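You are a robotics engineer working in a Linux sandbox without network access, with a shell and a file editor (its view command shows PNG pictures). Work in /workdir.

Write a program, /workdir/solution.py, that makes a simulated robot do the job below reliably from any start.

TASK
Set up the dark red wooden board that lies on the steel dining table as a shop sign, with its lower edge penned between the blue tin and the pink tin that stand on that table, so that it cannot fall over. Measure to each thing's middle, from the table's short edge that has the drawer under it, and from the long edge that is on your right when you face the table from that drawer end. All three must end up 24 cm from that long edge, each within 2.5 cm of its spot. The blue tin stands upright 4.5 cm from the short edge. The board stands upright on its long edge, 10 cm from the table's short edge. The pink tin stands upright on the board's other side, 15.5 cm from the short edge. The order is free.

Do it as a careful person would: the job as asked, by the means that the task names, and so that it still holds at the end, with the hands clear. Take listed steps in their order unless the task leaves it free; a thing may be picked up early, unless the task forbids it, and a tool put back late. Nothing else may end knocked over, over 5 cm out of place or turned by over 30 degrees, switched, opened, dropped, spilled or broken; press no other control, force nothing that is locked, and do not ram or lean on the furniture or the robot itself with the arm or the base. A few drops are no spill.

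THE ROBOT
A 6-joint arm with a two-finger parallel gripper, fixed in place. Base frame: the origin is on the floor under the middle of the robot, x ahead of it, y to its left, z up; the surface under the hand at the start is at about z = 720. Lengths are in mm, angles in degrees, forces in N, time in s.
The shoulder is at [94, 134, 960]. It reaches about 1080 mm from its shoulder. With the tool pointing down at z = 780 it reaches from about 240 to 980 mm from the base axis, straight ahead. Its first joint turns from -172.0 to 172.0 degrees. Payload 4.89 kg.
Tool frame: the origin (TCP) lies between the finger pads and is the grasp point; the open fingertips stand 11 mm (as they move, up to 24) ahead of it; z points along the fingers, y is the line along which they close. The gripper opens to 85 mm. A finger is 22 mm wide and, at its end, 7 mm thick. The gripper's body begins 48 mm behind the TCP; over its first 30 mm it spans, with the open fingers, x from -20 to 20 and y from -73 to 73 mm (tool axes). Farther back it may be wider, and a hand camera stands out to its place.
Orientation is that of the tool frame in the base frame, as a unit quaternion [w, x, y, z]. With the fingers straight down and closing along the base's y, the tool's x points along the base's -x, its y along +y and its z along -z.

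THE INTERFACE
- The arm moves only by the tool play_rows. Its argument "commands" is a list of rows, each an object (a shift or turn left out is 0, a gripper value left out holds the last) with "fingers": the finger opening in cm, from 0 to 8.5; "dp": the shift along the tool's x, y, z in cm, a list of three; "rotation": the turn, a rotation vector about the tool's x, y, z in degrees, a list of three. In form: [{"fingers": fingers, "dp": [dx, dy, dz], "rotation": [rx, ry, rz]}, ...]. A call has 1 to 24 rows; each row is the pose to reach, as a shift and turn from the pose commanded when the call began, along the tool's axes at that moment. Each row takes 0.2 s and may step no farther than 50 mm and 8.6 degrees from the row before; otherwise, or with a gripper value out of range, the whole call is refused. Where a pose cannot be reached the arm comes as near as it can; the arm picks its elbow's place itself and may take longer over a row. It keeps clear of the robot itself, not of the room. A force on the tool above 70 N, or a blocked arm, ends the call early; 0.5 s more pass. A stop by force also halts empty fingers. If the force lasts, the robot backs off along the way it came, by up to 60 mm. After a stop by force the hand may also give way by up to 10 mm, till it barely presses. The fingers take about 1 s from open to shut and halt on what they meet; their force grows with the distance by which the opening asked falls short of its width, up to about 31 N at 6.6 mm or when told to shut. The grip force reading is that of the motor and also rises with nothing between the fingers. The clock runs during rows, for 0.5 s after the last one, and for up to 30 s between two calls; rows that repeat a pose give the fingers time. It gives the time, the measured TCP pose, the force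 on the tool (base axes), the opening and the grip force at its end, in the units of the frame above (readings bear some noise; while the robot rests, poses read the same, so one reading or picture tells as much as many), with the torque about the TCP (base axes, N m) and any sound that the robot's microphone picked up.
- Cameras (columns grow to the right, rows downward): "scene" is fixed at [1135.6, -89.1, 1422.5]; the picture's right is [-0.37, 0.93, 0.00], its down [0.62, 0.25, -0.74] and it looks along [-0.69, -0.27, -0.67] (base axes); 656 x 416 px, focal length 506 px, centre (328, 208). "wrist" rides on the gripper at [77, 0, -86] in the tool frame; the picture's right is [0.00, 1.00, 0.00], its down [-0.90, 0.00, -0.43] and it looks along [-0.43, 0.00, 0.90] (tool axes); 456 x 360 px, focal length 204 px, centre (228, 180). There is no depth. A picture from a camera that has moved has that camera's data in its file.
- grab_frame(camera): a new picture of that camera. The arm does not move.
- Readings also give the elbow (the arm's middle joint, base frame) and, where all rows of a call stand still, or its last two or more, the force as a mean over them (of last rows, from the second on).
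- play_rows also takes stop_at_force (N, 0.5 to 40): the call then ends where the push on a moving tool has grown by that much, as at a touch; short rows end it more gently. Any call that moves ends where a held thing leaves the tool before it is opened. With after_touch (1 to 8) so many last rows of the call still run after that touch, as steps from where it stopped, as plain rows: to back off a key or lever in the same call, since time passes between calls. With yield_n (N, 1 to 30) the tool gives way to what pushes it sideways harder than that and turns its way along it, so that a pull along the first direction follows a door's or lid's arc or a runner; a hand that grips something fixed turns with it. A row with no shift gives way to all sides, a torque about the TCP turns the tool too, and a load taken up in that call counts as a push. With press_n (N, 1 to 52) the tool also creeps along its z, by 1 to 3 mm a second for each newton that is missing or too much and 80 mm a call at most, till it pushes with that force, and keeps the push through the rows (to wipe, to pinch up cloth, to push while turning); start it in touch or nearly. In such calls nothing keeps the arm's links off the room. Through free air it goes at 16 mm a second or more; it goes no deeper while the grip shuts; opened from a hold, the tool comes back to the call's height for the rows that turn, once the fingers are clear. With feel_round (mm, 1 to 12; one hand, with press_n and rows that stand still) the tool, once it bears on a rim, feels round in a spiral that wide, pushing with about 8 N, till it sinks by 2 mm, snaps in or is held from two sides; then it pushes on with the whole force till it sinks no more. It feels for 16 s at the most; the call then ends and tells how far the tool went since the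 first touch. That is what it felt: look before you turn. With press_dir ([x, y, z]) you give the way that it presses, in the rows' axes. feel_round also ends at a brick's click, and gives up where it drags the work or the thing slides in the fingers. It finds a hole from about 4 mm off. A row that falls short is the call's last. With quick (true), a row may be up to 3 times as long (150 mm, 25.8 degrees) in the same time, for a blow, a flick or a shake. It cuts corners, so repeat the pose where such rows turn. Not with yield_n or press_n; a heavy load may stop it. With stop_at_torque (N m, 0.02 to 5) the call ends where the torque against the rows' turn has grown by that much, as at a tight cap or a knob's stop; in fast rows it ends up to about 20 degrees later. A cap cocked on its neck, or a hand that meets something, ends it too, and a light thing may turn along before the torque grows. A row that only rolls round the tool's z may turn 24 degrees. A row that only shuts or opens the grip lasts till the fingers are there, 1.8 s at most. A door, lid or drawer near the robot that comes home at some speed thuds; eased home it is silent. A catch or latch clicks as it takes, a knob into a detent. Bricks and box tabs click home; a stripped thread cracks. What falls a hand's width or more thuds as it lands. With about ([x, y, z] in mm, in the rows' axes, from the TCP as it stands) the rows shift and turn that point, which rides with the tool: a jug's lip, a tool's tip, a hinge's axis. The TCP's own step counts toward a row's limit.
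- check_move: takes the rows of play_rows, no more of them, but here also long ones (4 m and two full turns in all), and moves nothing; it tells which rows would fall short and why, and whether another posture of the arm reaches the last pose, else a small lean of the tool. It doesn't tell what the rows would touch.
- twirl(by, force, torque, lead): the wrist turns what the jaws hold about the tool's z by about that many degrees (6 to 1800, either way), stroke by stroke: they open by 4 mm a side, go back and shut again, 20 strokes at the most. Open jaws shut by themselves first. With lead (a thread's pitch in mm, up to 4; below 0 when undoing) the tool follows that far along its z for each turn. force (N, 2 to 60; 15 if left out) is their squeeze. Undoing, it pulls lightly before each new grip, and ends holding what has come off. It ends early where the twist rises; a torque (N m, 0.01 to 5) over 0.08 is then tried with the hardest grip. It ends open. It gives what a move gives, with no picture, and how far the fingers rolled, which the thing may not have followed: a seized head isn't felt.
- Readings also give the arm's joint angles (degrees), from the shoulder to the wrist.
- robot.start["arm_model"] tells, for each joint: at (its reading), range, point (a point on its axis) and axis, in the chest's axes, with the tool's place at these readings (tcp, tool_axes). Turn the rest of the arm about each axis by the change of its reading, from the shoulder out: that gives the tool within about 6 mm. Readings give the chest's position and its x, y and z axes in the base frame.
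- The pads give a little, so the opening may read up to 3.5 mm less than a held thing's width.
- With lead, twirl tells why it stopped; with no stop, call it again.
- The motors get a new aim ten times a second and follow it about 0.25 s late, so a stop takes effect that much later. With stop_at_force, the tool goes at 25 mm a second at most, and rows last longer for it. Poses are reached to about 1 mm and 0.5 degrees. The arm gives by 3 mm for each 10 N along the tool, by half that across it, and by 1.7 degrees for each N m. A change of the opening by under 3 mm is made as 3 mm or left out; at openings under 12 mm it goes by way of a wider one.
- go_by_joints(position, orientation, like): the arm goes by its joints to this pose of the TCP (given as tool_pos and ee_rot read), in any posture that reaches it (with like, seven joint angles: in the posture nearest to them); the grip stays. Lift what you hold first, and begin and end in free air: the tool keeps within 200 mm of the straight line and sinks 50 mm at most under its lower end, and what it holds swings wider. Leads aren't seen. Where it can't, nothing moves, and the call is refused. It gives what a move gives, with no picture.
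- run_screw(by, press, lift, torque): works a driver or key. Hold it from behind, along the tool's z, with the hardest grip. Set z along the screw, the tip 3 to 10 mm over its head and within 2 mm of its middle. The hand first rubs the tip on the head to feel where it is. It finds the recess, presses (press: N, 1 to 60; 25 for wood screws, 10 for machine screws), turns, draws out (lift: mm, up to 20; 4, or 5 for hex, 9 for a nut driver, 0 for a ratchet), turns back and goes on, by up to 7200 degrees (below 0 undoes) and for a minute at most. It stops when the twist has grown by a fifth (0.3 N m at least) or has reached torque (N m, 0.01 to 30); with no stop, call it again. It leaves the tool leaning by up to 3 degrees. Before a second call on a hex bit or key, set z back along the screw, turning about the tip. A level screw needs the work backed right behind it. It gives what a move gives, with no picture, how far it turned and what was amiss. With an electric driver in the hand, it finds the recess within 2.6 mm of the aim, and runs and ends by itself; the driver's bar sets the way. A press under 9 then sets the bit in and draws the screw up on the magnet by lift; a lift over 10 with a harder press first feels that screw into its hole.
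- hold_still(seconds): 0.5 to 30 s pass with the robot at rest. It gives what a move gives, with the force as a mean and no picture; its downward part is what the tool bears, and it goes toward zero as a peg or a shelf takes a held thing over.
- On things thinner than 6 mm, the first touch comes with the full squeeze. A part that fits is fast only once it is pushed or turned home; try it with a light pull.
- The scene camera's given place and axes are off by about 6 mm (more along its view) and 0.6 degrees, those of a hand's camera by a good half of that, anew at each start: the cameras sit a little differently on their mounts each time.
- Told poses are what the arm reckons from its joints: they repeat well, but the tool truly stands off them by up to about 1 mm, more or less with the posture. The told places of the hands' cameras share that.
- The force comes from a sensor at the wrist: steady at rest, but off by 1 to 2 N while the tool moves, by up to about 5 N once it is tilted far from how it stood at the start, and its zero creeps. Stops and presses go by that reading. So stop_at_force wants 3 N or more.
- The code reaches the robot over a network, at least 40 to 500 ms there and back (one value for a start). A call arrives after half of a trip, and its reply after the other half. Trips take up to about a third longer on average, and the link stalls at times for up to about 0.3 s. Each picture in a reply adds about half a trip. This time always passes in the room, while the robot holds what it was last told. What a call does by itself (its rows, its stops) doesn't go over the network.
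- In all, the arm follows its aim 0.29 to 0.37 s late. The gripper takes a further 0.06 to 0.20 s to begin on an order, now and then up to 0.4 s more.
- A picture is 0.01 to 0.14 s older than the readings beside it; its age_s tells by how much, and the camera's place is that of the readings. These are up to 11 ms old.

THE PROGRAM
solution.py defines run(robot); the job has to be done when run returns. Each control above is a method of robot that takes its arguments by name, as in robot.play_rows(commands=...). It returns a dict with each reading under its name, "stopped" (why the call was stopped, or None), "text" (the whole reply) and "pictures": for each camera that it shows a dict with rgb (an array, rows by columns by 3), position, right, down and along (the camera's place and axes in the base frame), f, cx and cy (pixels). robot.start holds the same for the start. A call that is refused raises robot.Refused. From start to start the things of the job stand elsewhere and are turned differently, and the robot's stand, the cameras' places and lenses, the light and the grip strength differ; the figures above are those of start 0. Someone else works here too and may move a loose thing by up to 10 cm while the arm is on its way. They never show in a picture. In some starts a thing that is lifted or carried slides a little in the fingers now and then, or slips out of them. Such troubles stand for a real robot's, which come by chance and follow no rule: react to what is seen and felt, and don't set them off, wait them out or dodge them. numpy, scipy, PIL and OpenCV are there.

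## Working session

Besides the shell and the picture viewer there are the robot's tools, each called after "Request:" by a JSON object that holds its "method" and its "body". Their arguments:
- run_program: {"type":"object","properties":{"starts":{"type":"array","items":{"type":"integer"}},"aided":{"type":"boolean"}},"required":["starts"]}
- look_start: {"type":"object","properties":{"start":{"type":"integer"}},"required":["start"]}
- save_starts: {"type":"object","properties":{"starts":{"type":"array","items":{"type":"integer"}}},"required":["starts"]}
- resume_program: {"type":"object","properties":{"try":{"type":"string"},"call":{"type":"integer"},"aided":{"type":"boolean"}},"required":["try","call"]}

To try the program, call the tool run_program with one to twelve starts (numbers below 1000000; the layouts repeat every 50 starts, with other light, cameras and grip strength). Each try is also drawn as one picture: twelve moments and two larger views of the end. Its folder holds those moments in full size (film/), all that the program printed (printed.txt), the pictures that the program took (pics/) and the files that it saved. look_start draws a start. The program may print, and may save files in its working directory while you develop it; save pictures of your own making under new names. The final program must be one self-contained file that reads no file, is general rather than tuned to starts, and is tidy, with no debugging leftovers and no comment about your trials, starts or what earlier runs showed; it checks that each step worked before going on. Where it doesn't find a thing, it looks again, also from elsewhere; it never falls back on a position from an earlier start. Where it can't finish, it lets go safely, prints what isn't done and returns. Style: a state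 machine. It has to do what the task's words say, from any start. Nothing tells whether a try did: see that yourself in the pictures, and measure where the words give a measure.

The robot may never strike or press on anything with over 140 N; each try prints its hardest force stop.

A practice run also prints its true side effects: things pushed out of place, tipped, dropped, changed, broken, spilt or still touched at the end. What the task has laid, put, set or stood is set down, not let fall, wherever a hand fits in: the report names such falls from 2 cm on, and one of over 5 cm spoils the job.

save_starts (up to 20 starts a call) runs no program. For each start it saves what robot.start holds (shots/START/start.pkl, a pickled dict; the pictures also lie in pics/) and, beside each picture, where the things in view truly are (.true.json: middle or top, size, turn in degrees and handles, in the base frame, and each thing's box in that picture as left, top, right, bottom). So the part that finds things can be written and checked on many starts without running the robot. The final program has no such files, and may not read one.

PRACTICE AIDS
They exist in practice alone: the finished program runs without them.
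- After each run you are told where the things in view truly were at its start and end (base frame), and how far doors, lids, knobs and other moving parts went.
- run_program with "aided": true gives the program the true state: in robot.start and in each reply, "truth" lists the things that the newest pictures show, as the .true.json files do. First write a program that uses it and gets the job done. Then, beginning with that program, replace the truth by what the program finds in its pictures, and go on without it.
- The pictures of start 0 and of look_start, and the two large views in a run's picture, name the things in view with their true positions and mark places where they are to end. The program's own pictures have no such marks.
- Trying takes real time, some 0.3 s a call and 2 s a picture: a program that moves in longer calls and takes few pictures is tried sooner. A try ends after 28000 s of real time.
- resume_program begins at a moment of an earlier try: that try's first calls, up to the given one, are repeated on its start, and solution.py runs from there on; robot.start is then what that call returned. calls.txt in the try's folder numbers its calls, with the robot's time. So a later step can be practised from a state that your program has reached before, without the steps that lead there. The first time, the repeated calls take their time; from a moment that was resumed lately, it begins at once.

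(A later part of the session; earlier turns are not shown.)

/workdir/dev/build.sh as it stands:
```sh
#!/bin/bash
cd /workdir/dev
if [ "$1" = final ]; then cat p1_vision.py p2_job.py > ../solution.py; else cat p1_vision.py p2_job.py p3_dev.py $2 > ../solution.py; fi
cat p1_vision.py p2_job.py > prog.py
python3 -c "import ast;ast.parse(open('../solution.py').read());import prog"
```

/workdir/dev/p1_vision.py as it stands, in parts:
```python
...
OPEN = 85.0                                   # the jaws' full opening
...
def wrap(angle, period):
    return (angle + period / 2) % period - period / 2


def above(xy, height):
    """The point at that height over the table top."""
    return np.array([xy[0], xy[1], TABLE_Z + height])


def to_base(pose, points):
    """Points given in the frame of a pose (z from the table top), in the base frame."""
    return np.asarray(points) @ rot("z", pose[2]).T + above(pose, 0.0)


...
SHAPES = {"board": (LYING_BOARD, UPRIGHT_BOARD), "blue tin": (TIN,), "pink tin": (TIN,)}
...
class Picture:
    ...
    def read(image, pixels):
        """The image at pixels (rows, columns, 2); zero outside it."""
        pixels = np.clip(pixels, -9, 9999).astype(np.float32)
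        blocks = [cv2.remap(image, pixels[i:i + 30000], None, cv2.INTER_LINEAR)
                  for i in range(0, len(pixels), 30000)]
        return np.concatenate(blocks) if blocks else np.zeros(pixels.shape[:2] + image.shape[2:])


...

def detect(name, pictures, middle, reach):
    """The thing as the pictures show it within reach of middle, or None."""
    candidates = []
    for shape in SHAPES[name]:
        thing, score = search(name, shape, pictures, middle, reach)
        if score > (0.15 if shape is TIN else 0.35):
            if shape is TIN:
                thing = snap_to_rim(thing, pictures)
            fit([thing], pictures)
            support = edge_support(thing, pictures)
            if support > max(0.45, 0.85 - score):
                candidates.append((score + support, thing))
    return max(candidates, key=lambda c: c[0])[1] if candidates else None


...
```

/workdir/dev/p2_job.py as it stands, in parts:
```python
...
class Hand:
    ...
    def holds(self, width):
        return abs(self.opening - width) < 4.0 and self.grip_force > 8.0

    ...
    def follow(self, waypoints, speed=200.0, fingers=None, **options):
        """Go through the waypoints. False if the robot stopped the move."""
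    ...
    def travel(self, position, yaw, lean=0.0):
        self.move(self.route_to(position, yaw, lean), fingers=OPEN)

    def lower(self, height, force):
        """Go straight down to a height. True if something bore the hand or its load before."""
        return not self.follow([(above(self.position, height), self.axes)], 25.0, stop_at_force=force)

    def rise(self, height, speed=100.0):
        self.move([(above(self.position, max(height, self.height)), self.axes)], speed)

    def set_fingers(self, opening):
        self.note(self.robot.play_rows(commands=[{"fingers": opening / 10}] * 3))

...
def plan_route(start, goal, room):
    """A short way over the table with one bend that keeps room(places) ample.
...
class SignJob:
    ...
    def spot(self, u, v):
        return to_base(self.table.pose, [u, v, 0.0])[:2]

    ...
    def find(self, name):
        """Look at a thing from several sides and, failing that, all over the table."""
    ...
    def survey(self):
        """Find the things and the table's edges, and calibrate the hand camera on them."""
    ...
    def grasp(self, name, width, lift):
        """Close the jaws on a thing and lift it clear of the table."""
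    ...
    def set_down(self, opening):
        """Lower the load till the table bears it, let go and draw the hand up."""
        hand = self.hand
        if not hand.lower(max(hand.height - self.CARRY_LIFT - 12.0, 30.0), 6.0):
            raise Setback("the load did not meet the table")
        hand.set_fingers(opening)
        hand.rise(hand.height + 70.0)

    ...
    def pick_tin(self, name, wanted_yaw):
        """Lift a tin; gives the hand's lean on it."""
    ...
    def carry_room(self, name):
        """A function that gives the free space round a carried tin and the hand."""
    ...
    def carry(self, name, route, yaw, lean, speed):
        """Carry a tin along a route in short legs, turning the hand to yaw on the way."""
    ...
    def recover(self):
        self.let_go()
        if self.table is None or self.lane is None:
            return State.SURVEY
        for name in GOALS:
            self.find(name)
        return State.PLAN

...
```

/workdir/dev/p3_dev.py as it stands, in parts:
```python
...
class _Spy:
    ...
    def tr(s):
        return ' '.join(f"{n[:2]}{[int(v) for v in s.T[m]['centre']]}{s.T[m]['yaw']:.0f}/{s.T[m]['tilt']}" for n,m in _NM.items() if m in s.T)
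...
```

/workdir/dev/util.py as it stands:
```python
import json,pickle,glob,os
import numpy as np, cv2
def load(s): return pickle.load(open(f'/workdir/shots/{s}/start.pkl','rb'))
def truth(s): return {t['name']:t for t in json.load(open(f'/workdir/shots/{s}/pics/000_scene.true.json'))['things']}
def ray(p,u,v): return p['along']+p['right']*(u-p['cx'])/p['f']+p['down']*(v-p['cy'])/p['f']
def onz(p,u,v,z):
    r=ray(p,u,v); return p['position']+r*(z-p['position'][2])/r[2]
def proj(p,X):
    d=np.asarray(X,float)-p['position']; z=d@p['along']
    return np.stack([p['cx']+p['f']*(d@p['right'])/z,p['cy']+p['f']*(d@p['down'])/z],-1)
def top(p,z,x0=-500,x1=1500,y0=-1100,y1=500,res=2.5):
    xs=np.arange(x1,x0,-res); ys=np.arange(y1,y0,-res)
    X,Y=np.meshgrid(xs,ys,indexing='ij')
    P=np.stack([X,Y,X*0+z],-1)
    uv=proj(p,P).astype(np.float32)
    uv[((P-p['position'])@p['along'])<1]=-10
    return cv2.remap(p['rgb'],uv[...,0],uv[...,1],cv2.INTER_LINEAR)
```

```bash
cd /workdir/dev && cat > stage1.py <<'E'

def _stage(job,spy):
    hand=job.hand
    key=tuple(int(round(v)) for v in spy.T['sardines tin']['centre'][:2])
    def near(x,y): return abs(key[0]-x)<3 and abs(key[1]-y)<3
    def bt():
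        t=spy.T['altar tablet']; return np.array([*t['centre'][:2],wrap(t['yaw']+90,360)])
    def put(name,u,v):
        lean=job.pick_tin(name,-60.0)
        route,_=plan_route(hand.position[:2],job.spot(u,v),job.carry_room(name))
        job.carry(name,route,hand.yaw,lean,100.); job.set_down(OPEN); job.find(name)
    def retry(f,*a):
        for _ in range(6):
            try: return f(*a)
            except Setback as e: print('stage:',e); job.recover()
    def forget():
        hand.rise(175.); job.things={}; job.table=job.lane=None; print('staged',spy.tr(),'t',spy.last['time_s'])
    def spin(goal):
        for k in range(9):
            b=bt()
            if b[2]>goal-6: break
            s=1 if k%2 else -1
            a,e=to_base(b,[s*95,s*66,0])[:2],to_base(b,[s*35,s*66,0])[:2]
            yaw=wrap(b[2],180)
            hand.travel(above(a,70),yaw-90 if yaw>0 else yaw+0); hand.set_fingers(0.); hand.lower(31.,8.)
            hand.follow([(above(e,31.),hand.axes)],50.); hand.rise(80.)
    def after(name,count,f):
        g=getattr(job,name); n=[0]
        def h():
            r=g(); n[0]+=1
            if n[0]==count: f(); print('staged',spy.tr(),'t',spy.last['time_s'])
            return r
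        setattr(job,name,h)
    if near(727,-581):      # 1: tin at the start of the lane
        job.survey(); retry(put,'blue tin',230,250); forget()
    elif near(700,-467):    # 2: both tins on their goals first
        job.survey(); retry(put,'blue tin',45,240); retry(put,'pink tin',155,240); forget()
    elif near(760,-572):    # 3
        spin(35); forget()
    elif near(681,-622):    # 10
        spin(80); forget()
    elif near(694,-509):    # 6: board knocked flat after the blue tin
        def knock():
            b=bt(); hand.travel(above(b[:2]+[-40,0],150),0.); hand.set_fingers(0.); hand.lower(130.,8.)
            hand.follow([(above(b[:2]+[40,0],130),hand.axes)],60.); hand.rise(175.); hand.set_fingers(85.)
        after('place_tin',1,knock)
    elif near(690,-546):    # 9: board lost in mid tilt
        play=spy.play_rows; st=dict(n=0)
        def p(**k):
            if spy.state=='raise_board' and hand.holds(22.) and st['n']==0 and len(k['commands'])>8:
                st['n']=1; c=k['commands']; c=c[:len(c)*2//3]; c.append(dict(c[-1],fingers=6.0)); c+= [dict(c[-1])]*2
                r=play(commands=c); r['stopped']='staged loss'; return r
            return play(**k)
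        spy.play_rows=p
    elif near(700,-550):    # 13: upright board moved behind the job's back
        def move():
            b=bt(); hand.travel(above(b[:2],165),-90.); hand.set_fingers(55.); hand.lower(113.,8.); job.grasp('board',22.,8.)
            hand.move([(above(b[:2]+[10,-85],hand.height),hand.axes)],50.); job.set_down(55.)
        after('raise_board',1,move)
    elif near(680,-552):    # 15: tin close in front of the board
        job.survey(); retry(put,'blue tin',310,330); forget()
E
./build.sh dev stage1.py
```

```text
(no output)
```

Request:
{"method": "run_program", "body": {"starts": [1,2,3,10,6,9,13,15], "aided": true}}

```text
start 1: the program ran to its end; ended at 256 s after 140 calls; force stops 0; side effects: none; picture: runs/012_start1/film.png
truly, at the start (base frame, mm): sardines tin middle [727.0, -581.0, 760.0], turned 100.0 degrees; dining table end top [380.0, -470.0, 720.0], turned -90.0 degrees; altar tablet middle [697.0, -350.0, 731.0], turned -90.0 degrees; lychees tin middle [750.0, -79.0, 760.0], turned -168.0 degrees; used rice bowl middle [460.0, -130.0, 747.0], turned -90.0 degrees
truly, at the end (base frame, mm): sardines tin middle [323.0, -469.0, 760.0], turned 100.0 degrees; dining table end top [380.0, -470.0, 720.0], turned -90.0 degrees; altar tablet middle [381.0, -469.0, 782.0], turned -90.0 degrees; lychees tin middle [436.0, -469.0, 760.0], turned -167.0 degrees; table drawer middle [442.0, -350.0, 623.0], slid to 0.0 (shut 0.0, open 255.0); used rice bowl middle [460.0, -130.0, 747.0], turned -90.0 degrees
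truly, parts that move: table drawer slides from 0 (shut) to 255 (open) mm: 0 at the start, 0 to 0 on the way, 0 at the end
staged bo[697, -350, 731]-90/90 bl[510, -460, 760]100/0 pi[750, -79, 760]-168/0 t 49.5
The board stands between the two tins.
survey@0 survey@50 drag_board@72 park_tin@78 drag_board@104 push_board@123 raise_board@143 place_tin@170 place_tin@207 inspect@248
table [ 280.2 -708.8   -0.1] mount [ -1.3   3.3 -10.5  -0.1   0.   -0. ] lane 240.0

start 2: the program ran to its end; ended at 355 s after 174 calls; force stops 0; side effects: none; picture: runs/012_start2/film.png
truly, at the start (base frame, mm): sardines tin middle [700.0, -467.0, 760.0], turned -91.0 degrees; dining table end top [380.0, -420.0, 720.0], turned -90.0 degrees; altar tablet middle [697.0, -300.0, 731.0], turned -90.0 degrees; lychees tin middle [755.0, -123.0, 760.0], turned 48.0 degrees
truly, at the end (base frame, mm): sardines tin middle [327.0, -419.0, 760.0], turned -61.0 degrees; dining table end top [380.0, -420.0, 720.0], turned -90.0 degrees; altar tablet middle [381.0, -419.0, 782.0], turned -90.0 degrees; lychees tin middle [437.0, -420.0, 760.0], turned 49.0 degrees; table drawer middle [442.0, -300.0, 623.0], slid to 0.0 (shut 0.0, open 255.0); used rice bowl middle [460.0, -80.0, 747.0], turned -90.0 degrees
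truly, parts that move: table drawer slides from 0 (shut) to 255 (open) mm: 0 at the start, 0 to 0 on the way, 0 at the end
staged bo[697, -300, 731]-90/90 bl[325, -419, 760]-91/0 pi[435, -419, 760]48/0 t 94.9
The board stands between the two tins.
survey@0 survey@95 drag_board@128 park_tin@135 drag_board@164 push_board@186 park_tin@186 push_board@215 raise_board@239 place_tin@268 place_tin@306 inspect@345
table [ 279.9 -659.    -0.1] mount [-1.6 -0.4 -3.7  0.  -0.  -0.1] lane 240.0

start 3: the program ran to its end; ended at 253 s after 143 calls; force stops 0; side effects: none; picture: runs/012_start3/film.png
truly, at the start (base frame, mm): sardines tin middle [760.0, -572.0, 760.0], turned -8.0 degrees; dining table end top [430.0, -420.0, 720.0], turned -90.0 degrees; altar tablet middle [747.0, -300.0, 731.0], turned -90.0 degrees; lychees tin middle [782.0, -90.0, 760.0], turned 25.0 degrees
truly, at the end (base frame, mm): sardines tin middle [374.0, -421.0, 760.0], turned -9.0 degrees; dining table end top [430.0, -420.0, 720.0], turned -90.0 degrees; altar tablet middle [430.0, -418.0, 782.0], turned -90.0 degrees; lychees tin middle [485.0, -420.0, 760.0], turned 26.0 degrees; table drawer middle [492.0, -300.0, 623.0], slid to 0.0 (shut 0.0, open 255.0); used rice bowl middle [510.0, -80.0, 747.0], turned -90.0 degrees
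truly, parts that move: table drawer slides from 0 (shut) to 255 (open) mm: 0 at the start, 0 to 0 on the way, 0 at the end
staged bo[775, -289, 731]-59/90 bl[760, -572, 760]-8/0 pi[782, -90, 760]25/0 t 42.0
The board stands between the two tins.
survey@42 drag_board@63 push_board@82 drag_board@100 push_board@114 raise_board@136 place_tin@163 place_tin@205 inspect@246
table [ 328.3 -660.6   -0. ] mount [-0.9  3.8 -2.8  0.1  0.5  0. ] lane 240.0

start 10: the program crashed; ended at 70 s after 26 calls; force stops 0; side effects: lychees tin is still touched; picture: runs/012_start10/film.png
truly, at the start (base frame, mm): sardines tin middle [681.0, -622.0, 760.0], turned 98.0 degrees; dining table end top [380.0, -470.0, 720.0], turned -90.0 degrees; altar tablet middle [697.0, -350.0, 731.0], turned -90.0 degrees; lychees tin middle [736.0, -70.0, 760.0], turned -24.0 degrees; used rice bowl middle [460.0, -130.0, 747.0], turned -90.0 degrees
truly, at the end (base frame, mm): sardines tin middle [681.0, -622.0, 760.0], turned 98.0 degrees; dining table end top [380.0, -470.0, 720.0], turned -90.0 degrees; altar tablet middle [677.0, -240.0, 731.0], turned -48.0 degrees; lychees tin middle [736.0, -70.0, 760.0], turned -24.0 degrees; used rice bowl middle [460.0, -130.0, 747.0], turned -90.0 degrees; table cloth rag middle [1032.0, -351.0, 721.0], its own corners [[917.0, -267.0, 721.0], [945.0, -462.0, 721.0], [1142.0, -434.0, 721.0], [1114.0, -239.0, 721.0]], 100% lying open; chopstick middle [1030.0, -380.0, 725.0], turned -90.0 degrees; chopstick middle [1030.0, -415.0, 731.0], turned -90.0 degrees
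Traceback (most recent call last):
  File "solution.py", line 1104, in run
    if '_stage' in globals(): _stage(job,spy)
                              ~~~~~~^^^^^^^^^
  File "solution.py", line 1150, in _stage
    spin(80); forget()
    ~~~~^^^^
  File "solution.py", line 1134, in spin
    hand.travel(above(a,70),yaw-90 if yaw>0 else yaw+0); hand.set_fingers(0.); hand.lower(31.,8.)
    ~~~~~~~~~~~^^^^^^^^^^^^^^^^^^^^^^^^^^^^^^^^^^^^^^^^
  File "solution.py", line 505, in travel
    self.move(self.route_to(position, yaw, lean), fingers=OPEN)
    ~~~~~~~~~^^^^^^^^^^^^^^^^^^^^^^^^^^^^^^^^^^^^^^^^^^^^^^^^^^
  File "solution.py", line 493, in move
    if not self.follow(waypoints, speed, **options):
           ~~~~~~~~~~~^^^^^^^^^^^^^^^^^^^^^^^^^^^^^
  File "solution.py", line 488, in follow
    raise Setback("the arm fell short of its aim")
<run_path>.Setback: the arm fell short of its aim

start 6: the program ran to its end; ended at 406 s after 235 calls; force stops 1, the hardest at 82 N; side effects: none; picture: runs/012_start6/film.png
truly, at the start (base frame, mm): sardines tin middle [694.0, -509.0, 760.0], turned -167.0 degrees; dining table end top [380.0, -470.0, 720.0], turned -90.0 degrees; altar tablet middle [697.0, -350.0, 731.0], turned -90.0 degrees; lychees tin middle [722.0, -58.0, 760.0], turned 111.0 degrees; used rice bowl middle [460.0, -130.0, 747.0], turned -90.0 degrees
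truly, at the end (base frame, mm): sardines tin middle [349.0, -619.0, 760.0], turned -166.0 degrees; dining table end top [380.0, -470.0, 720.0], turned -90.0 degrees; altar tablet middle [451.0, -468.0, 731.0], turned -90.0 degrees; lychees tin middle [440.0, -472.0, 782.0], turned 82.0 degrees; used rice bowl middle [460.0, -130.0, 747.0], turned -90.0 degrees
truly, parts that move: table drawer slides from 0 (shut) to 255 (open) mm: 0 at the start, 0 to 0 on the way, 0 at the end
staged bo[451, -468, 731]-90/90 bl[322, -471, 760]-166/0 pi[722, -58, 760]111/0 t 155.5
PARK_TIN: the pink tin is not seen where it was
PARK_TIN: the pink tin is not seen where it was
DRAG_BOARD: stopped in row 14: the force on the tool passed its limit at 82 N (the readings are from after the stop); the commanded pose is now the measured one
RECOVER: the arm fell short of its aim
RECOVER: the arm fell short of its aim
RECOVER: the arm fell short of its aim
RECOVER: the arm fell short of its aim
RECOVER: the arm fell short of its aim
RECOVER: the arm fell short of its aim
RECOVER: the arm fell short of its aim
RECOVER: the arm fell short of its aim
RECOVER: the arm fell short of its aim
RECOVER: the arm fell short of its aim
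RECOVER: the arm fell short of its aim
RECOVER: the arm fell short of its aim
RECOVER: the arm fell short of its aim
RECOVER: the arm fell short of its aim
RECOVER: the arm fell short of its aim
RECOVER: the arm fell short of its aim
RECOVER: the arm fell short of its aim
RECOVER: the arm fell short of its aim
RECOVER: the arm fell short of its aim
RECOVER: the arm fell short of its aim
RECOVER: the arm fell short of its aim
RECOVER: the arm fell short of its aim
RECOVER: the arm fell short of its aim
Not in place: board, blue tin, pink tin
survey@0 drag_board@23 push_board@44 raise_board@66 place_tin@94 place_tin@156 push_board@199 park_tin@199 push_board@225 park_tin@225 recover@228 push_board@246 park_tin@246 recover@249 drag_board@262 recover@270 recover@277 recover@282 recover@288 recover@294 recover@299 recover@305 recover@311 recover@316 recover@322 recover@328 recover@333 recover@339 recover@345 recover@350 recover@356 recover@362 recover@367 recover@373 recover@378 recover@384 recover@390 recover@395 give_up@401
table [ 280.6 -710.6    0.1] mount [ 0.1  4.6  1.1 -0.1  0.2  0.1] lane 240.0

start 9: the program ran to its end; ended at 265 s after 125 calls; force stops 0; side effects: none; picture: runs/012_start9/film.png
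truly, at the start (base frame, mm): sardines tin middle [690.0, -546.0, 760.0], turned -104.0 degrees; dining table end top [380.0, -470.0, 720.0], turned -90.0 degrees; altar tablet middle [697.0, -350.0, 731.0], turned -90.0 degrees; lychees tin middle [720.0, -114.0, 760.0], turned -9.0 degrees; used rice bowl middle [460.0, -130.0, 747.0], turned -90.0 degrees
truly, at the end (base frame, mm): sardines tin middle [324.0, -471.0, 760.0], turned -104.0 degrees; dining table end top [380.0, -470.0, 720.0], turned -90.0 degrees; altar tablet middle [381.0, -470.0, 782.0], turned -90.0 degrees; lychees tin middle [435.0, -471.0, 760.0], turned -8.0 degrees; table drawer middle [442.0, -350.0, 623.0], slid to 0.0 (shut 0.0, open 255.0); used rice bowl middle [460.0, -130.0, 747.0], turned -90.0 degrees
truly, parts that move: table drawer slides from 0 (shut) to 255 (open) mm: 0 at the start, 0 to 0 on the way, 0 at the end
RAISE_BOARD: staged loss
The board stands between the two tins.
survey@0 drag_board@24 push_board@46 raise_board@70 recover@95 push_board@112 raise_board@131 place_tin@160 place_tin@207 inspect@255
table [ 281.5 -711.1    0.2] mount [-1.4  1.8  5.3 -0.1 -0.1  1. ] lane 240.0

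start 13: the program ran to its end; ended at 1534 s after 884 calls; force stops 0; side effects: altar tablet on the floor; picture: runs/012_start13/film.png
truly, at the start (base frame, mm): sardines tin middle [700.0, -550.0, 760.0], turned -90.0 degrees; dining table end top [380.0, -420.0, 720.0], turned -90.0 degrees; altar tablet middle [697.0, -300.0, 731.0], turned -90.0 degrees; lychees tin middle [746.0, -128.0, 760.0], turned -17.0 degrees; table drawer middle [441.0, -300.0, 623.0], slid to 0.0 (shut 0.0, open 255.0)
truly, at the end (base frame, mm): sardines tin middle [324.0, -419.0, 760.0], turned -89.0 degrees; dining table end top [380.0, -420.0, 720.0], turned -90.0 degrees; lychees tin middle [746.0, -128.0, 760.0], turned -17.0 degrees; used rice bowl middle [460.0, -80.0, 747.0], turned -90.0 degrees; tea air pot middle [1142.0, -80.0, 865.0], turned -90.0 degrees
truly, parts that move: table drawer slides from 0 (shut) to 255 (open) mm: 0 at the start, 0 to 0 on the way, 0 at the end
staged bo[390, -503, 782]-90/0 bl[700, -550, 760]-90/0 pi[746, -128, 760]-17/0 t 119.1
PLACE_TIN: the board is not to be seen standing or lying on the table
RECOVER: the board is not to be seen standing or lying on the table
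RECOVER: the board is not to be seen standing or lying on the table
RECOVER: the board is not to be seen standing or lying on the table
RECOVER: the board is not to be seen standing or lying on the table
RECOVER: the board is not to be seen standing or lying on the table
RECOVER: the board is not to be seen standing or lying on the table
RECOVER: the board is not to be seen standing or lying on the table
RECOVER: the board is not to be seen standing or lying on the table
RECOVER: the board is not to be seen standing or lying on the table
RECOVER: the board is not to be seen standing or lying on the table
RECOVER: the board is not to be seen standing or lying on the table
RECOVER: the board is not to be seen standing or lying on the table
RECOVER: the board is not to be seen standing or lying on the table
RECOVER: the board is not to be seen standing or lying on the table
RECOVER: the board is not to be seen standing or lying on the table
RECOVER: the board is not to be seen standing or lying on the table
RECOVER: the board is not to be seen standing or lying on the table
RECOVER: the board is not to be seen standing or lying on the table
RECOVER: the board is not to be seen standing or lying on the table
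RECOVER: the board is not to be seen standing or lying on the table
RECOVER: the board is not to be seen standing or lying on the table
RECOVER: the board is not to be seen standing or lying on the table
RECOVER: the board is not to be seen standing or lying on the table
RECOVER: the board is not to be seen standing or lying on the table
RECOVER: the board is not to be seen standing or lying on the table
Not in place: board, pink tin
survey@0 drag_board@23 push_board@45 raise_board@68 place_tin@119 recover@221 recover@271 recover@328 recover@378 recover@428 recover@470 recover@520 recover@585 recover@642 recover@700 recover@758 recover@802 recover@853 recover@896 recover@947 recover@982 recover@1033 recover@1085 recover@1136 recover@1195 recover@1237 recover@1287 recover@1360 recover@1412 recover@1470 give_up@1529
table [ 278.7 -658.7   -0.2] mount [-0.2  0.  -3.3  0.2 -0.2  0.1] lane 240.0

start 15: the program ran to its end; ended at 314 s after 158 calls; force stops 0; side effects: none; picture: runs/012_start15/film.png
truly, at the start (base frame, mm): sardines tin middle [680.0, -552.0, 760.0], turned 175.0 degrees; dining table end top [380.0, -470.0, 720.0], turned -90.0 degrees; altar tablet middle [697.0, -350.0, 731.0], turned -90.0 degrees; lychees tin middle [720.0, -202.0, 760.0], turned 40.0 degrees; used rice bowl middle [460.0, -130.0, 747.0], turned -90.0 degrees
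truly, at the end (base frame, mm): sardines tin middle [322.0, -471.0, 760.0], turned 176.0 degrees; dining table end top [380.0, -470.0, 720.0], turned -90.0 degrees; altar tablet middle [380.0, -470.0, 782.0], turned -90.0 degrees; lychees tin middle [434.0, -472.0, 760.0], turned 40.0 degrees; table drawer middle [442.0, -350.0, 623.0], slid to 0.0 (shut 0.0, open 255.0); used rice bowl middle [460.0, -130.0, 747.0], turned -90.0 degrees
truly, parts that move: table drawer slides from 0 (shut) to 255 (open) mm: 0 at the start, 0 to 0 on the way, 0 at the end
staged bo[697, -350, 731]-90/90 bl[590, -382, 760]176/0 pi[720, -202, 760]40/0 t 56.0
DRAG_BOARD: the board is not centred under the fingertips
The board stands between the two tins.
survey@0 survey@56 drag_board@88 park_tin@94 drag_board@121 recover@131 drag_board@146 push_board@167 raise_board@190 place_tin@219 place_tin@262 inspect@305
table [ 277.1 -711.    -0.3] mount [ 1.   1.7  3.3 -0.1  0.2  0.5] lane 240.0
```

```bash
cd /workdir/runs; grep -n -B4 -A22 -m1 "passed its limit" 012_start6/trace.txt | cut -c1-230; ls 012_start10; tail -5 012_start10/calls.txt; grep -B8 -m1 "not centred" 012_start15/trace.txt | cut -c1-200; cat ../dev/kin.py
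```

```text
125-   detect blue tin view34  err [-0.5  0.5  0. ]
126-137 recover t261.7 [429.4, -375.8, 942.7] F[-0.3, -1.0, -0.1] o85.2/0.0 bo[451, -468, 731]-90/90 bl[349, -619, 760]-166/0 pi[436, -471, 782]82/0 
127-   detect pink tin view35  err [  0.8 -11.8   0. ]
128-139 drag_board t266.1 [454.7, -421.8, 914.0] F[-0.9, -0.4, -0.1] o85.2/0.0 bo[451, -468, 731]-90/90 bl[349, -619, 760]-166/0 pi[436, -471, 782]82/0 
129:140 drag_board t270.0 [468.6, -456.2, 828.6] F[0.5, 0.8, 5.5] o86.0/0.1 bo[451, -468, 731]-90/90 bl[349, -619, 760]-166/0 pi[440, -472, 782]82/0 stopped in row 14: the force on the tool passed its limit at
130-   SETBACK stopped in row 14: the force on the tool passed its limit at 82 N (the readings are from after the stop); the commanded pose is now the measured one
131-141 recover t271.4 [468.9, -456.0, 830.2] F[0.7, -0.4, 1.5] o85.6/0.1 bo[451, -468, 731]-90/90 bl[349, -619, 760]-166/0 pi[440, -472, 782]82/0 
132-142 recover t273.5 [468.4, -455.9, 894.7] F[-0.5, -0.6, -0.5] o85.2/0.0 bo[451, -468, 731]-90/90 bl[349, -619, 760]-166/0 pi[440, -472, 782]82/0 
133-143 recover t275.0 [468.5, -455.9, 894.6] F[-0.2, -0.6, -0.5] o85.2/0.0 bo[451, -468, 731]-90/90 bl[349, -619, 760]-166/0 pi[440, -472, 782]82/0 
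134-144 recover t276.8 [466.9, -452.0, 900.7] F[-0.7, -0.8, -0.6] o85.2/0.0 bo[451, -468, 731]-90/90 bl[349, -619, 760]-166/0 pi[440, -472, 782]82/0 
135-   SETBACK the arm fell short of its aim
136-145 recover t278.3 [466.9, -452.0, 900.7] F[-0.5, -0.7, -0.2] o85.2/0.0 bo[451, -468, 731]-90/90 bl[349, -619, 760]-166/0 pi[440, -472, 782]82/0 
137-146 recover t279.8 [466.9, -452.0, 900.7] F[-0.8, -1.1, -0.5] o85.2/0.1 bo[451, -468, 731]-90/90 bl[349, -619, 760]-166/0 pi[440, -472, 782]82/0 
138-147 recover t281.2 [466.9, -452.0, 900.7] F[-0.6, -1.2, -0.4] o85.2/0.1 bo[451, -468, 731]-90/90 bl[349, -619, 760]-166/0 pi[440, -472, 782]82/0 
139-148 recover t282.5 [468.8, -450.2, 900.9] F[-0.4, -0.9, -0.2] o85.2/0.0 bo[451, -468, 731]-90/90 bl[349, -619, 760]-166/0 pi[440, -472, 782]82/0 
140-   SETBACK the arm fell short of its aim
141-149 recover t283.9 [468.8, -450.2, 900.9] F[-0.5, -1.0, -0.3] o85.2/0.0 bo[451, -468, 731]-90/90 bl[349, -619, 760]-166/0 pi[440, -472, 782]82/0 
142-150 recover t285.4 [468.8, -450.2, 900.9] F[-0.2, -0.5, -0.1] o85.2/0.0 bo[451, -468, 731]-90/90 bl[349, -619, 760]-166/0 pi[440, -472, 782]82/0 
143-151 recover t286.9 [468.8, -450.2, 900.9] F[-0.4, -0.9, -0.4] o85.2/0.0 bo[451, -468, 731]-90/90 bl[349, -619, 760]-166/0 pi[440, -472, 782]82/0 
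144-152 recover t288.1 [470.6, -449.5, 900.7] F[-0.4, -0.5, -0.2] o85.2/0.0 bo[451, -468, 731]-90/90 bl[349, -619, 760]-166/0 pi[440, -472, 782]82/0 
145-   SETBACK the arm fell short of its aim
146-153 recover t289.6 [470.5, -449.6, 900.8] F[-0.5, -0.5, -0.1] o85.2/0.0 bo[451, -468, 731]-90/90 bl[349, -619, 760]-166/0 pi[440, -472, 782]82/0 
147-154 recover t291.0 [470.5, -449.6, 900.7] F[-0.6, -0.2, -0.3] o85.2/0.0 bo[451, -468, 731]-90/90 bl[349, -619, 760]-166/0 pi[440, -472, 782]82/0 
148-155 recover t292.5 [470.5, -449.6, 900.7] F[-0.9, -0.6, -0.1] o85.2/0.0 bo[451, -468, 731]-90/90 bl[349, -619, 760]-166/0 pi[440, -472, 782]82/0 
149-156 recover t293.8 [472.5, -447.7, 901.6] F[-0.6, -0.8, -0.2] o85.2/0.1 bo[451, -468, 731]-90/90 bl[349, -619, 760]-166/0 pi[440, -472, 782]82/0 
150-   SETBACK the arm fell short of its aim
151-157 recover t295.2 [472.5, -447.7, 901.6] F[-0.6, -0.7, -0.4] o85.2/0.2 bo[451, -468, 731]-90/90 bl[349, -619, 760]-166/0 pi[440, -472, 782]82/0 
calls.txt
film
film.png
pics
printed.txt
solution.py
22 59.6 s play_rows
23 62.4 s play_rows
24 64.8 s play_rows
25 66.7 s play_rows
26 70.2 s play_rows
   detect blue tin view20  err [ 2.1 -2.   0. ]
62 drag_board t124.9 [695.9, -352.3, 788.9] F[0.0, -0.4, 0.2] o85.2/0.1 bo[697, -350, 731]-90/90 bl[550, -322, 760]176/0 pi[720, -202, 760]40/0 
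   detect board view21  err [-1.  -3.8 -0.5]
64 drag_board t127.1 [696.4, -353.6, 790.6] F[-0.3, -0.1, 0.0] o85.2/0.1 bo[697, -350, 731]-90/90 bl[550, -322, 760]176/0 pi[720, -202, 760]40/0 
   detect blue tin view22  err [-5.2 -3.3  0. ]
   detect pink tin view22  err [-7.2 -3.7  0. ]
66 drag_board t130.8 [696.0, -354.5, 753.1] F[0.3, -0.3, 0.5] o85.2/0.1 bo[698, -350, 731]-90/90 bl[550, -322, 760]176/0 pi[720, -202, 760]40/0 stopped in row 11: the force on the tool changed by as m
   detect board view23 U err [-54.2  -2.3  -0.5]
   SETBACK the board is not centred under the fingertips
from util import *
from scipy.spatial.transform import Rotation as Ro
from scipy.optimize import least_squares
M=load(0)['arm_model']
def fk(q,pts=False):
    R=np.eye(3);t=np.zeros(3);P=[]
    for i in range(7):
        a=np.array(M['axis'][i]);p=np.array(M['point'][i])
        P.append(R@p+t+[0,0,960])
        if not a.any(): continue
        r=Ro.from_rotvec(a/np.linalg.norm(a)*np.radians(q[i]-M['at'][i])).as_matrix()
        t=t+R@(p-r@p);R=R@r
    T=R@np.array(M['tcp'])+t+[0,0,960];A=R@np.array(M['tool_axes']).T
    return (T,A,P) if pts else (T,A)
def ik(T,A,q0):
    def f(q):
        t,a=fk(q); return np.r_[t-T,200*Ro.from_matrix(a@A.T).as_rotvec(),1e-3*(q-q0)]
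    r=least_squares(f,np.array(q0,float)); return r.x,np.linalg.norm(r.fun[:6])
DOWN=np.diag([-1.,1,-1])
def Rz(a): return Ro.from_euler('z',a,degrees=True).as_matrix()
def Ry(a): return Ro.from_euler('y',a,degrees=True).as_matrix()
if __name__=='__main__':
    np.set_printoptions(precision=0,suppress=True,linewidth=200)
    for ex,y,yaw in [(280,-420,0),(280,-520,0),(280,-420,15),(330,-420,0),(330,-420,15),(380,-370,0),(380,-370,15),(380,-370,25),(380,-270,25)]:
        q=np.array([-70,0,0,116,118,90,20.])
        print(ex,y,yaw)
        for p in range(0,91,5):
            A=Rz(yaw)@Ry(-p)@Rz(-90)@DOWN
            T=np.array([ex-30,y,731+(90-p)*1.5])
            q,e=ik(T,A,q)
            if p%30==0 or p==75: print('  ',p,q,round(e,1),fk(q,1)[2][3],fk(q,1)[2][4],fk(q,1)[2][5])
```

View /workdir/runs/012_start10/film.png

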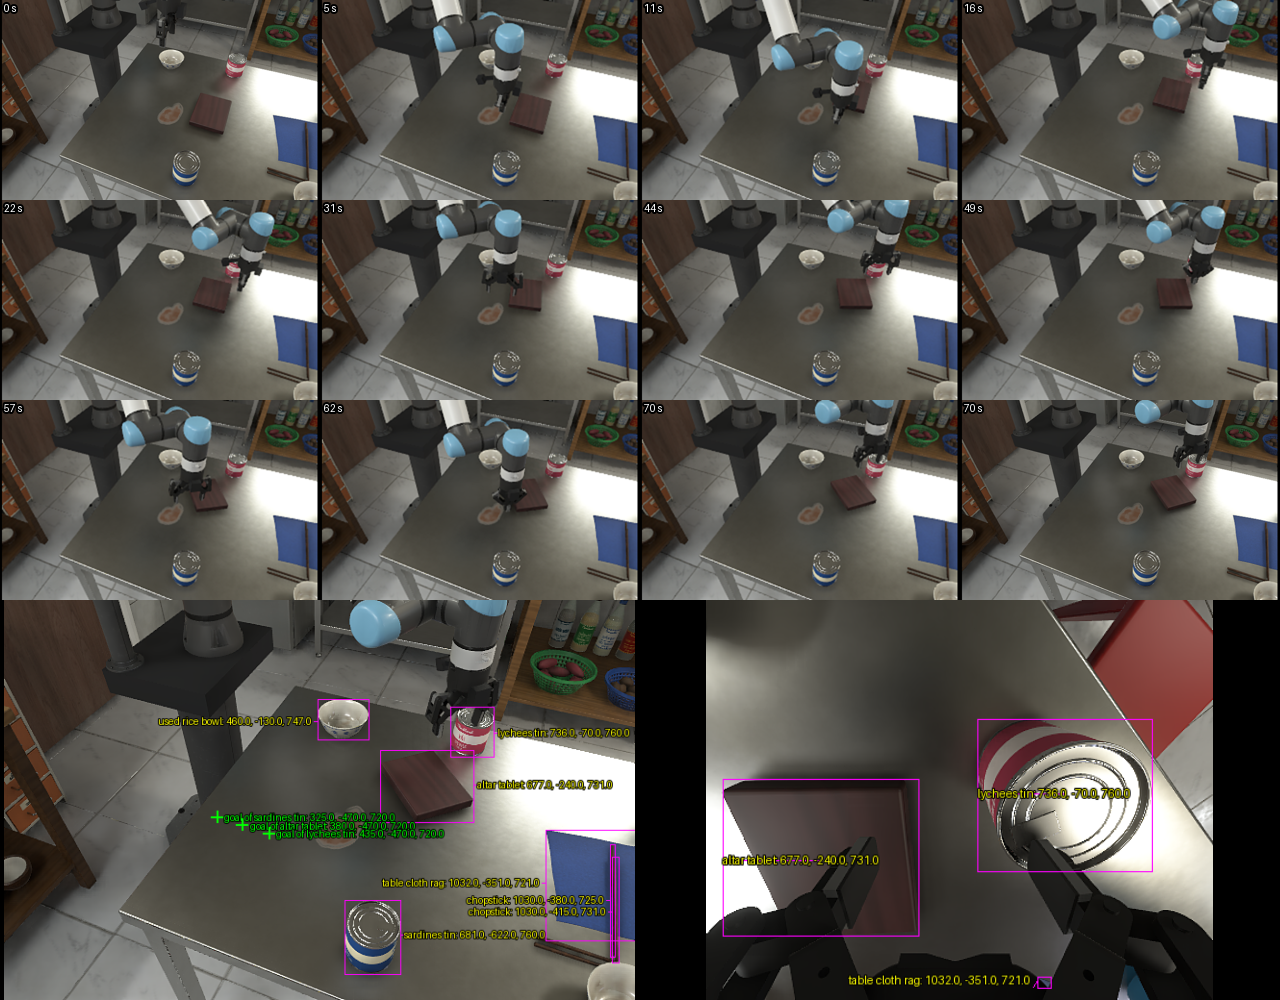

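View /workdir/runs/012_start6/film.png

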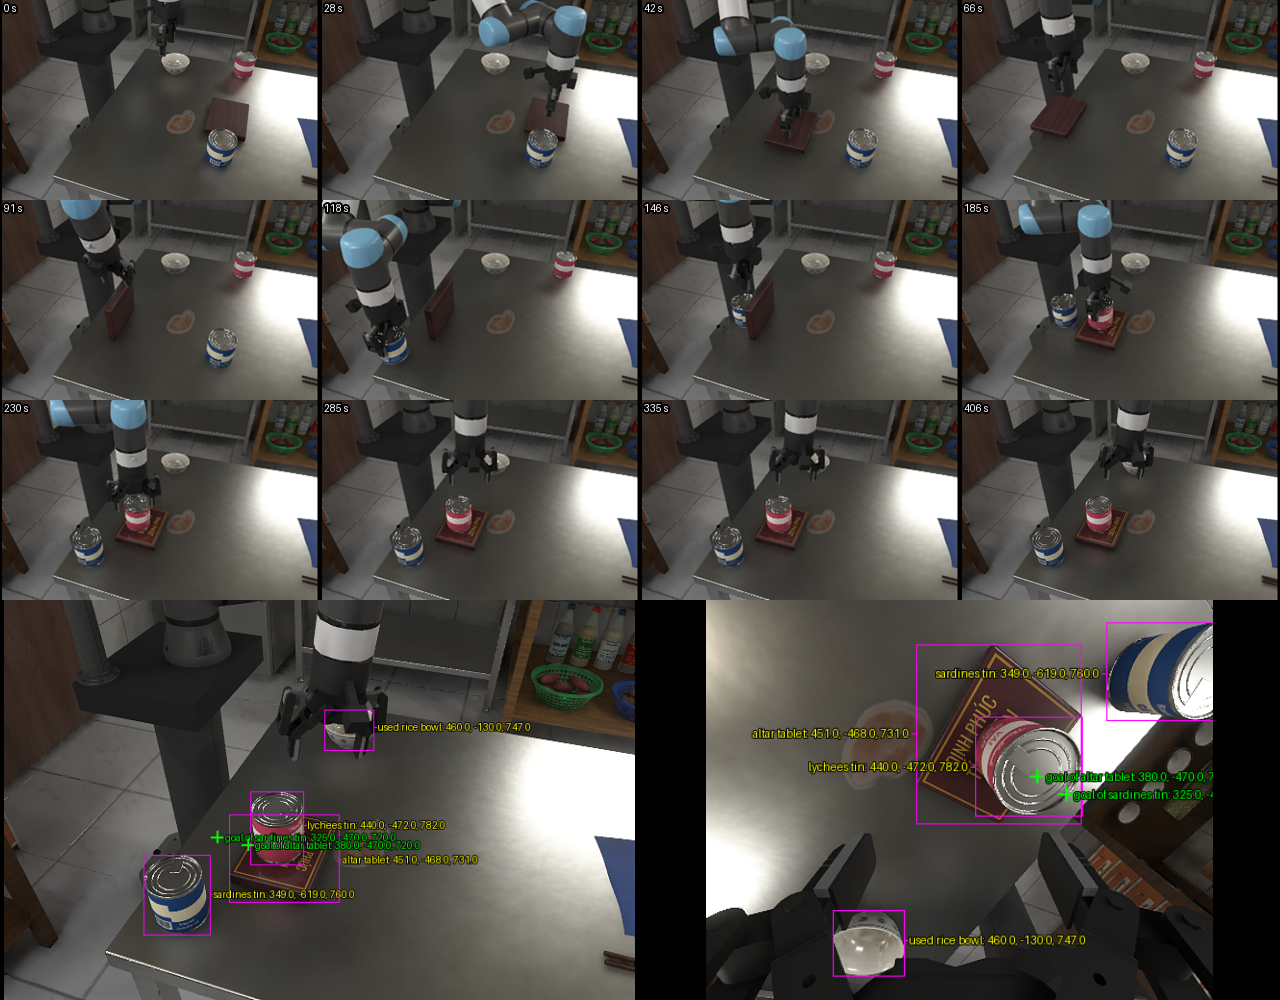

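```bash
cd /workdir/dev && python3 -c "
from util import *
s=load(0); print([k for k in s]); print({k:v for k,v in s.items() if 'joint' in k})"
python3 - <<'E'
s=open('p1_vision.py').read()
def rep(old,new):
    global s
    assert s.count(old)==1,(s.count(old),old)
    s=s.replace(old,new)
rep('''def detect(name, pictures, middle, reach):
    """The thing as the pictures show it within reach of middle, or None."""
    candidates = []
    for shape in SHAPES[name]:''','''def detect(name, pictures, middle, reach, shapes=None):
    """The thing as the pictures show it within reach of middle, or None."""
    candidates = []
    for shape in shapes or SHAPES[name]:''')
open('p1_vision.py','w').write(s)
E
```

```text
['stopped', 'text', 'time_s', 'tool_pos', 'ee_rot', 'force', 'ft_torque', 'opening', 'finger_force', 'joint angles', 'elbow', 'chest position', 'chest axes', 'pictures', 'arm_model']
{'joint angles': [-14.1, 2.8, 0.0, 116.2, 118.9, 90.0, -13.9]}
```

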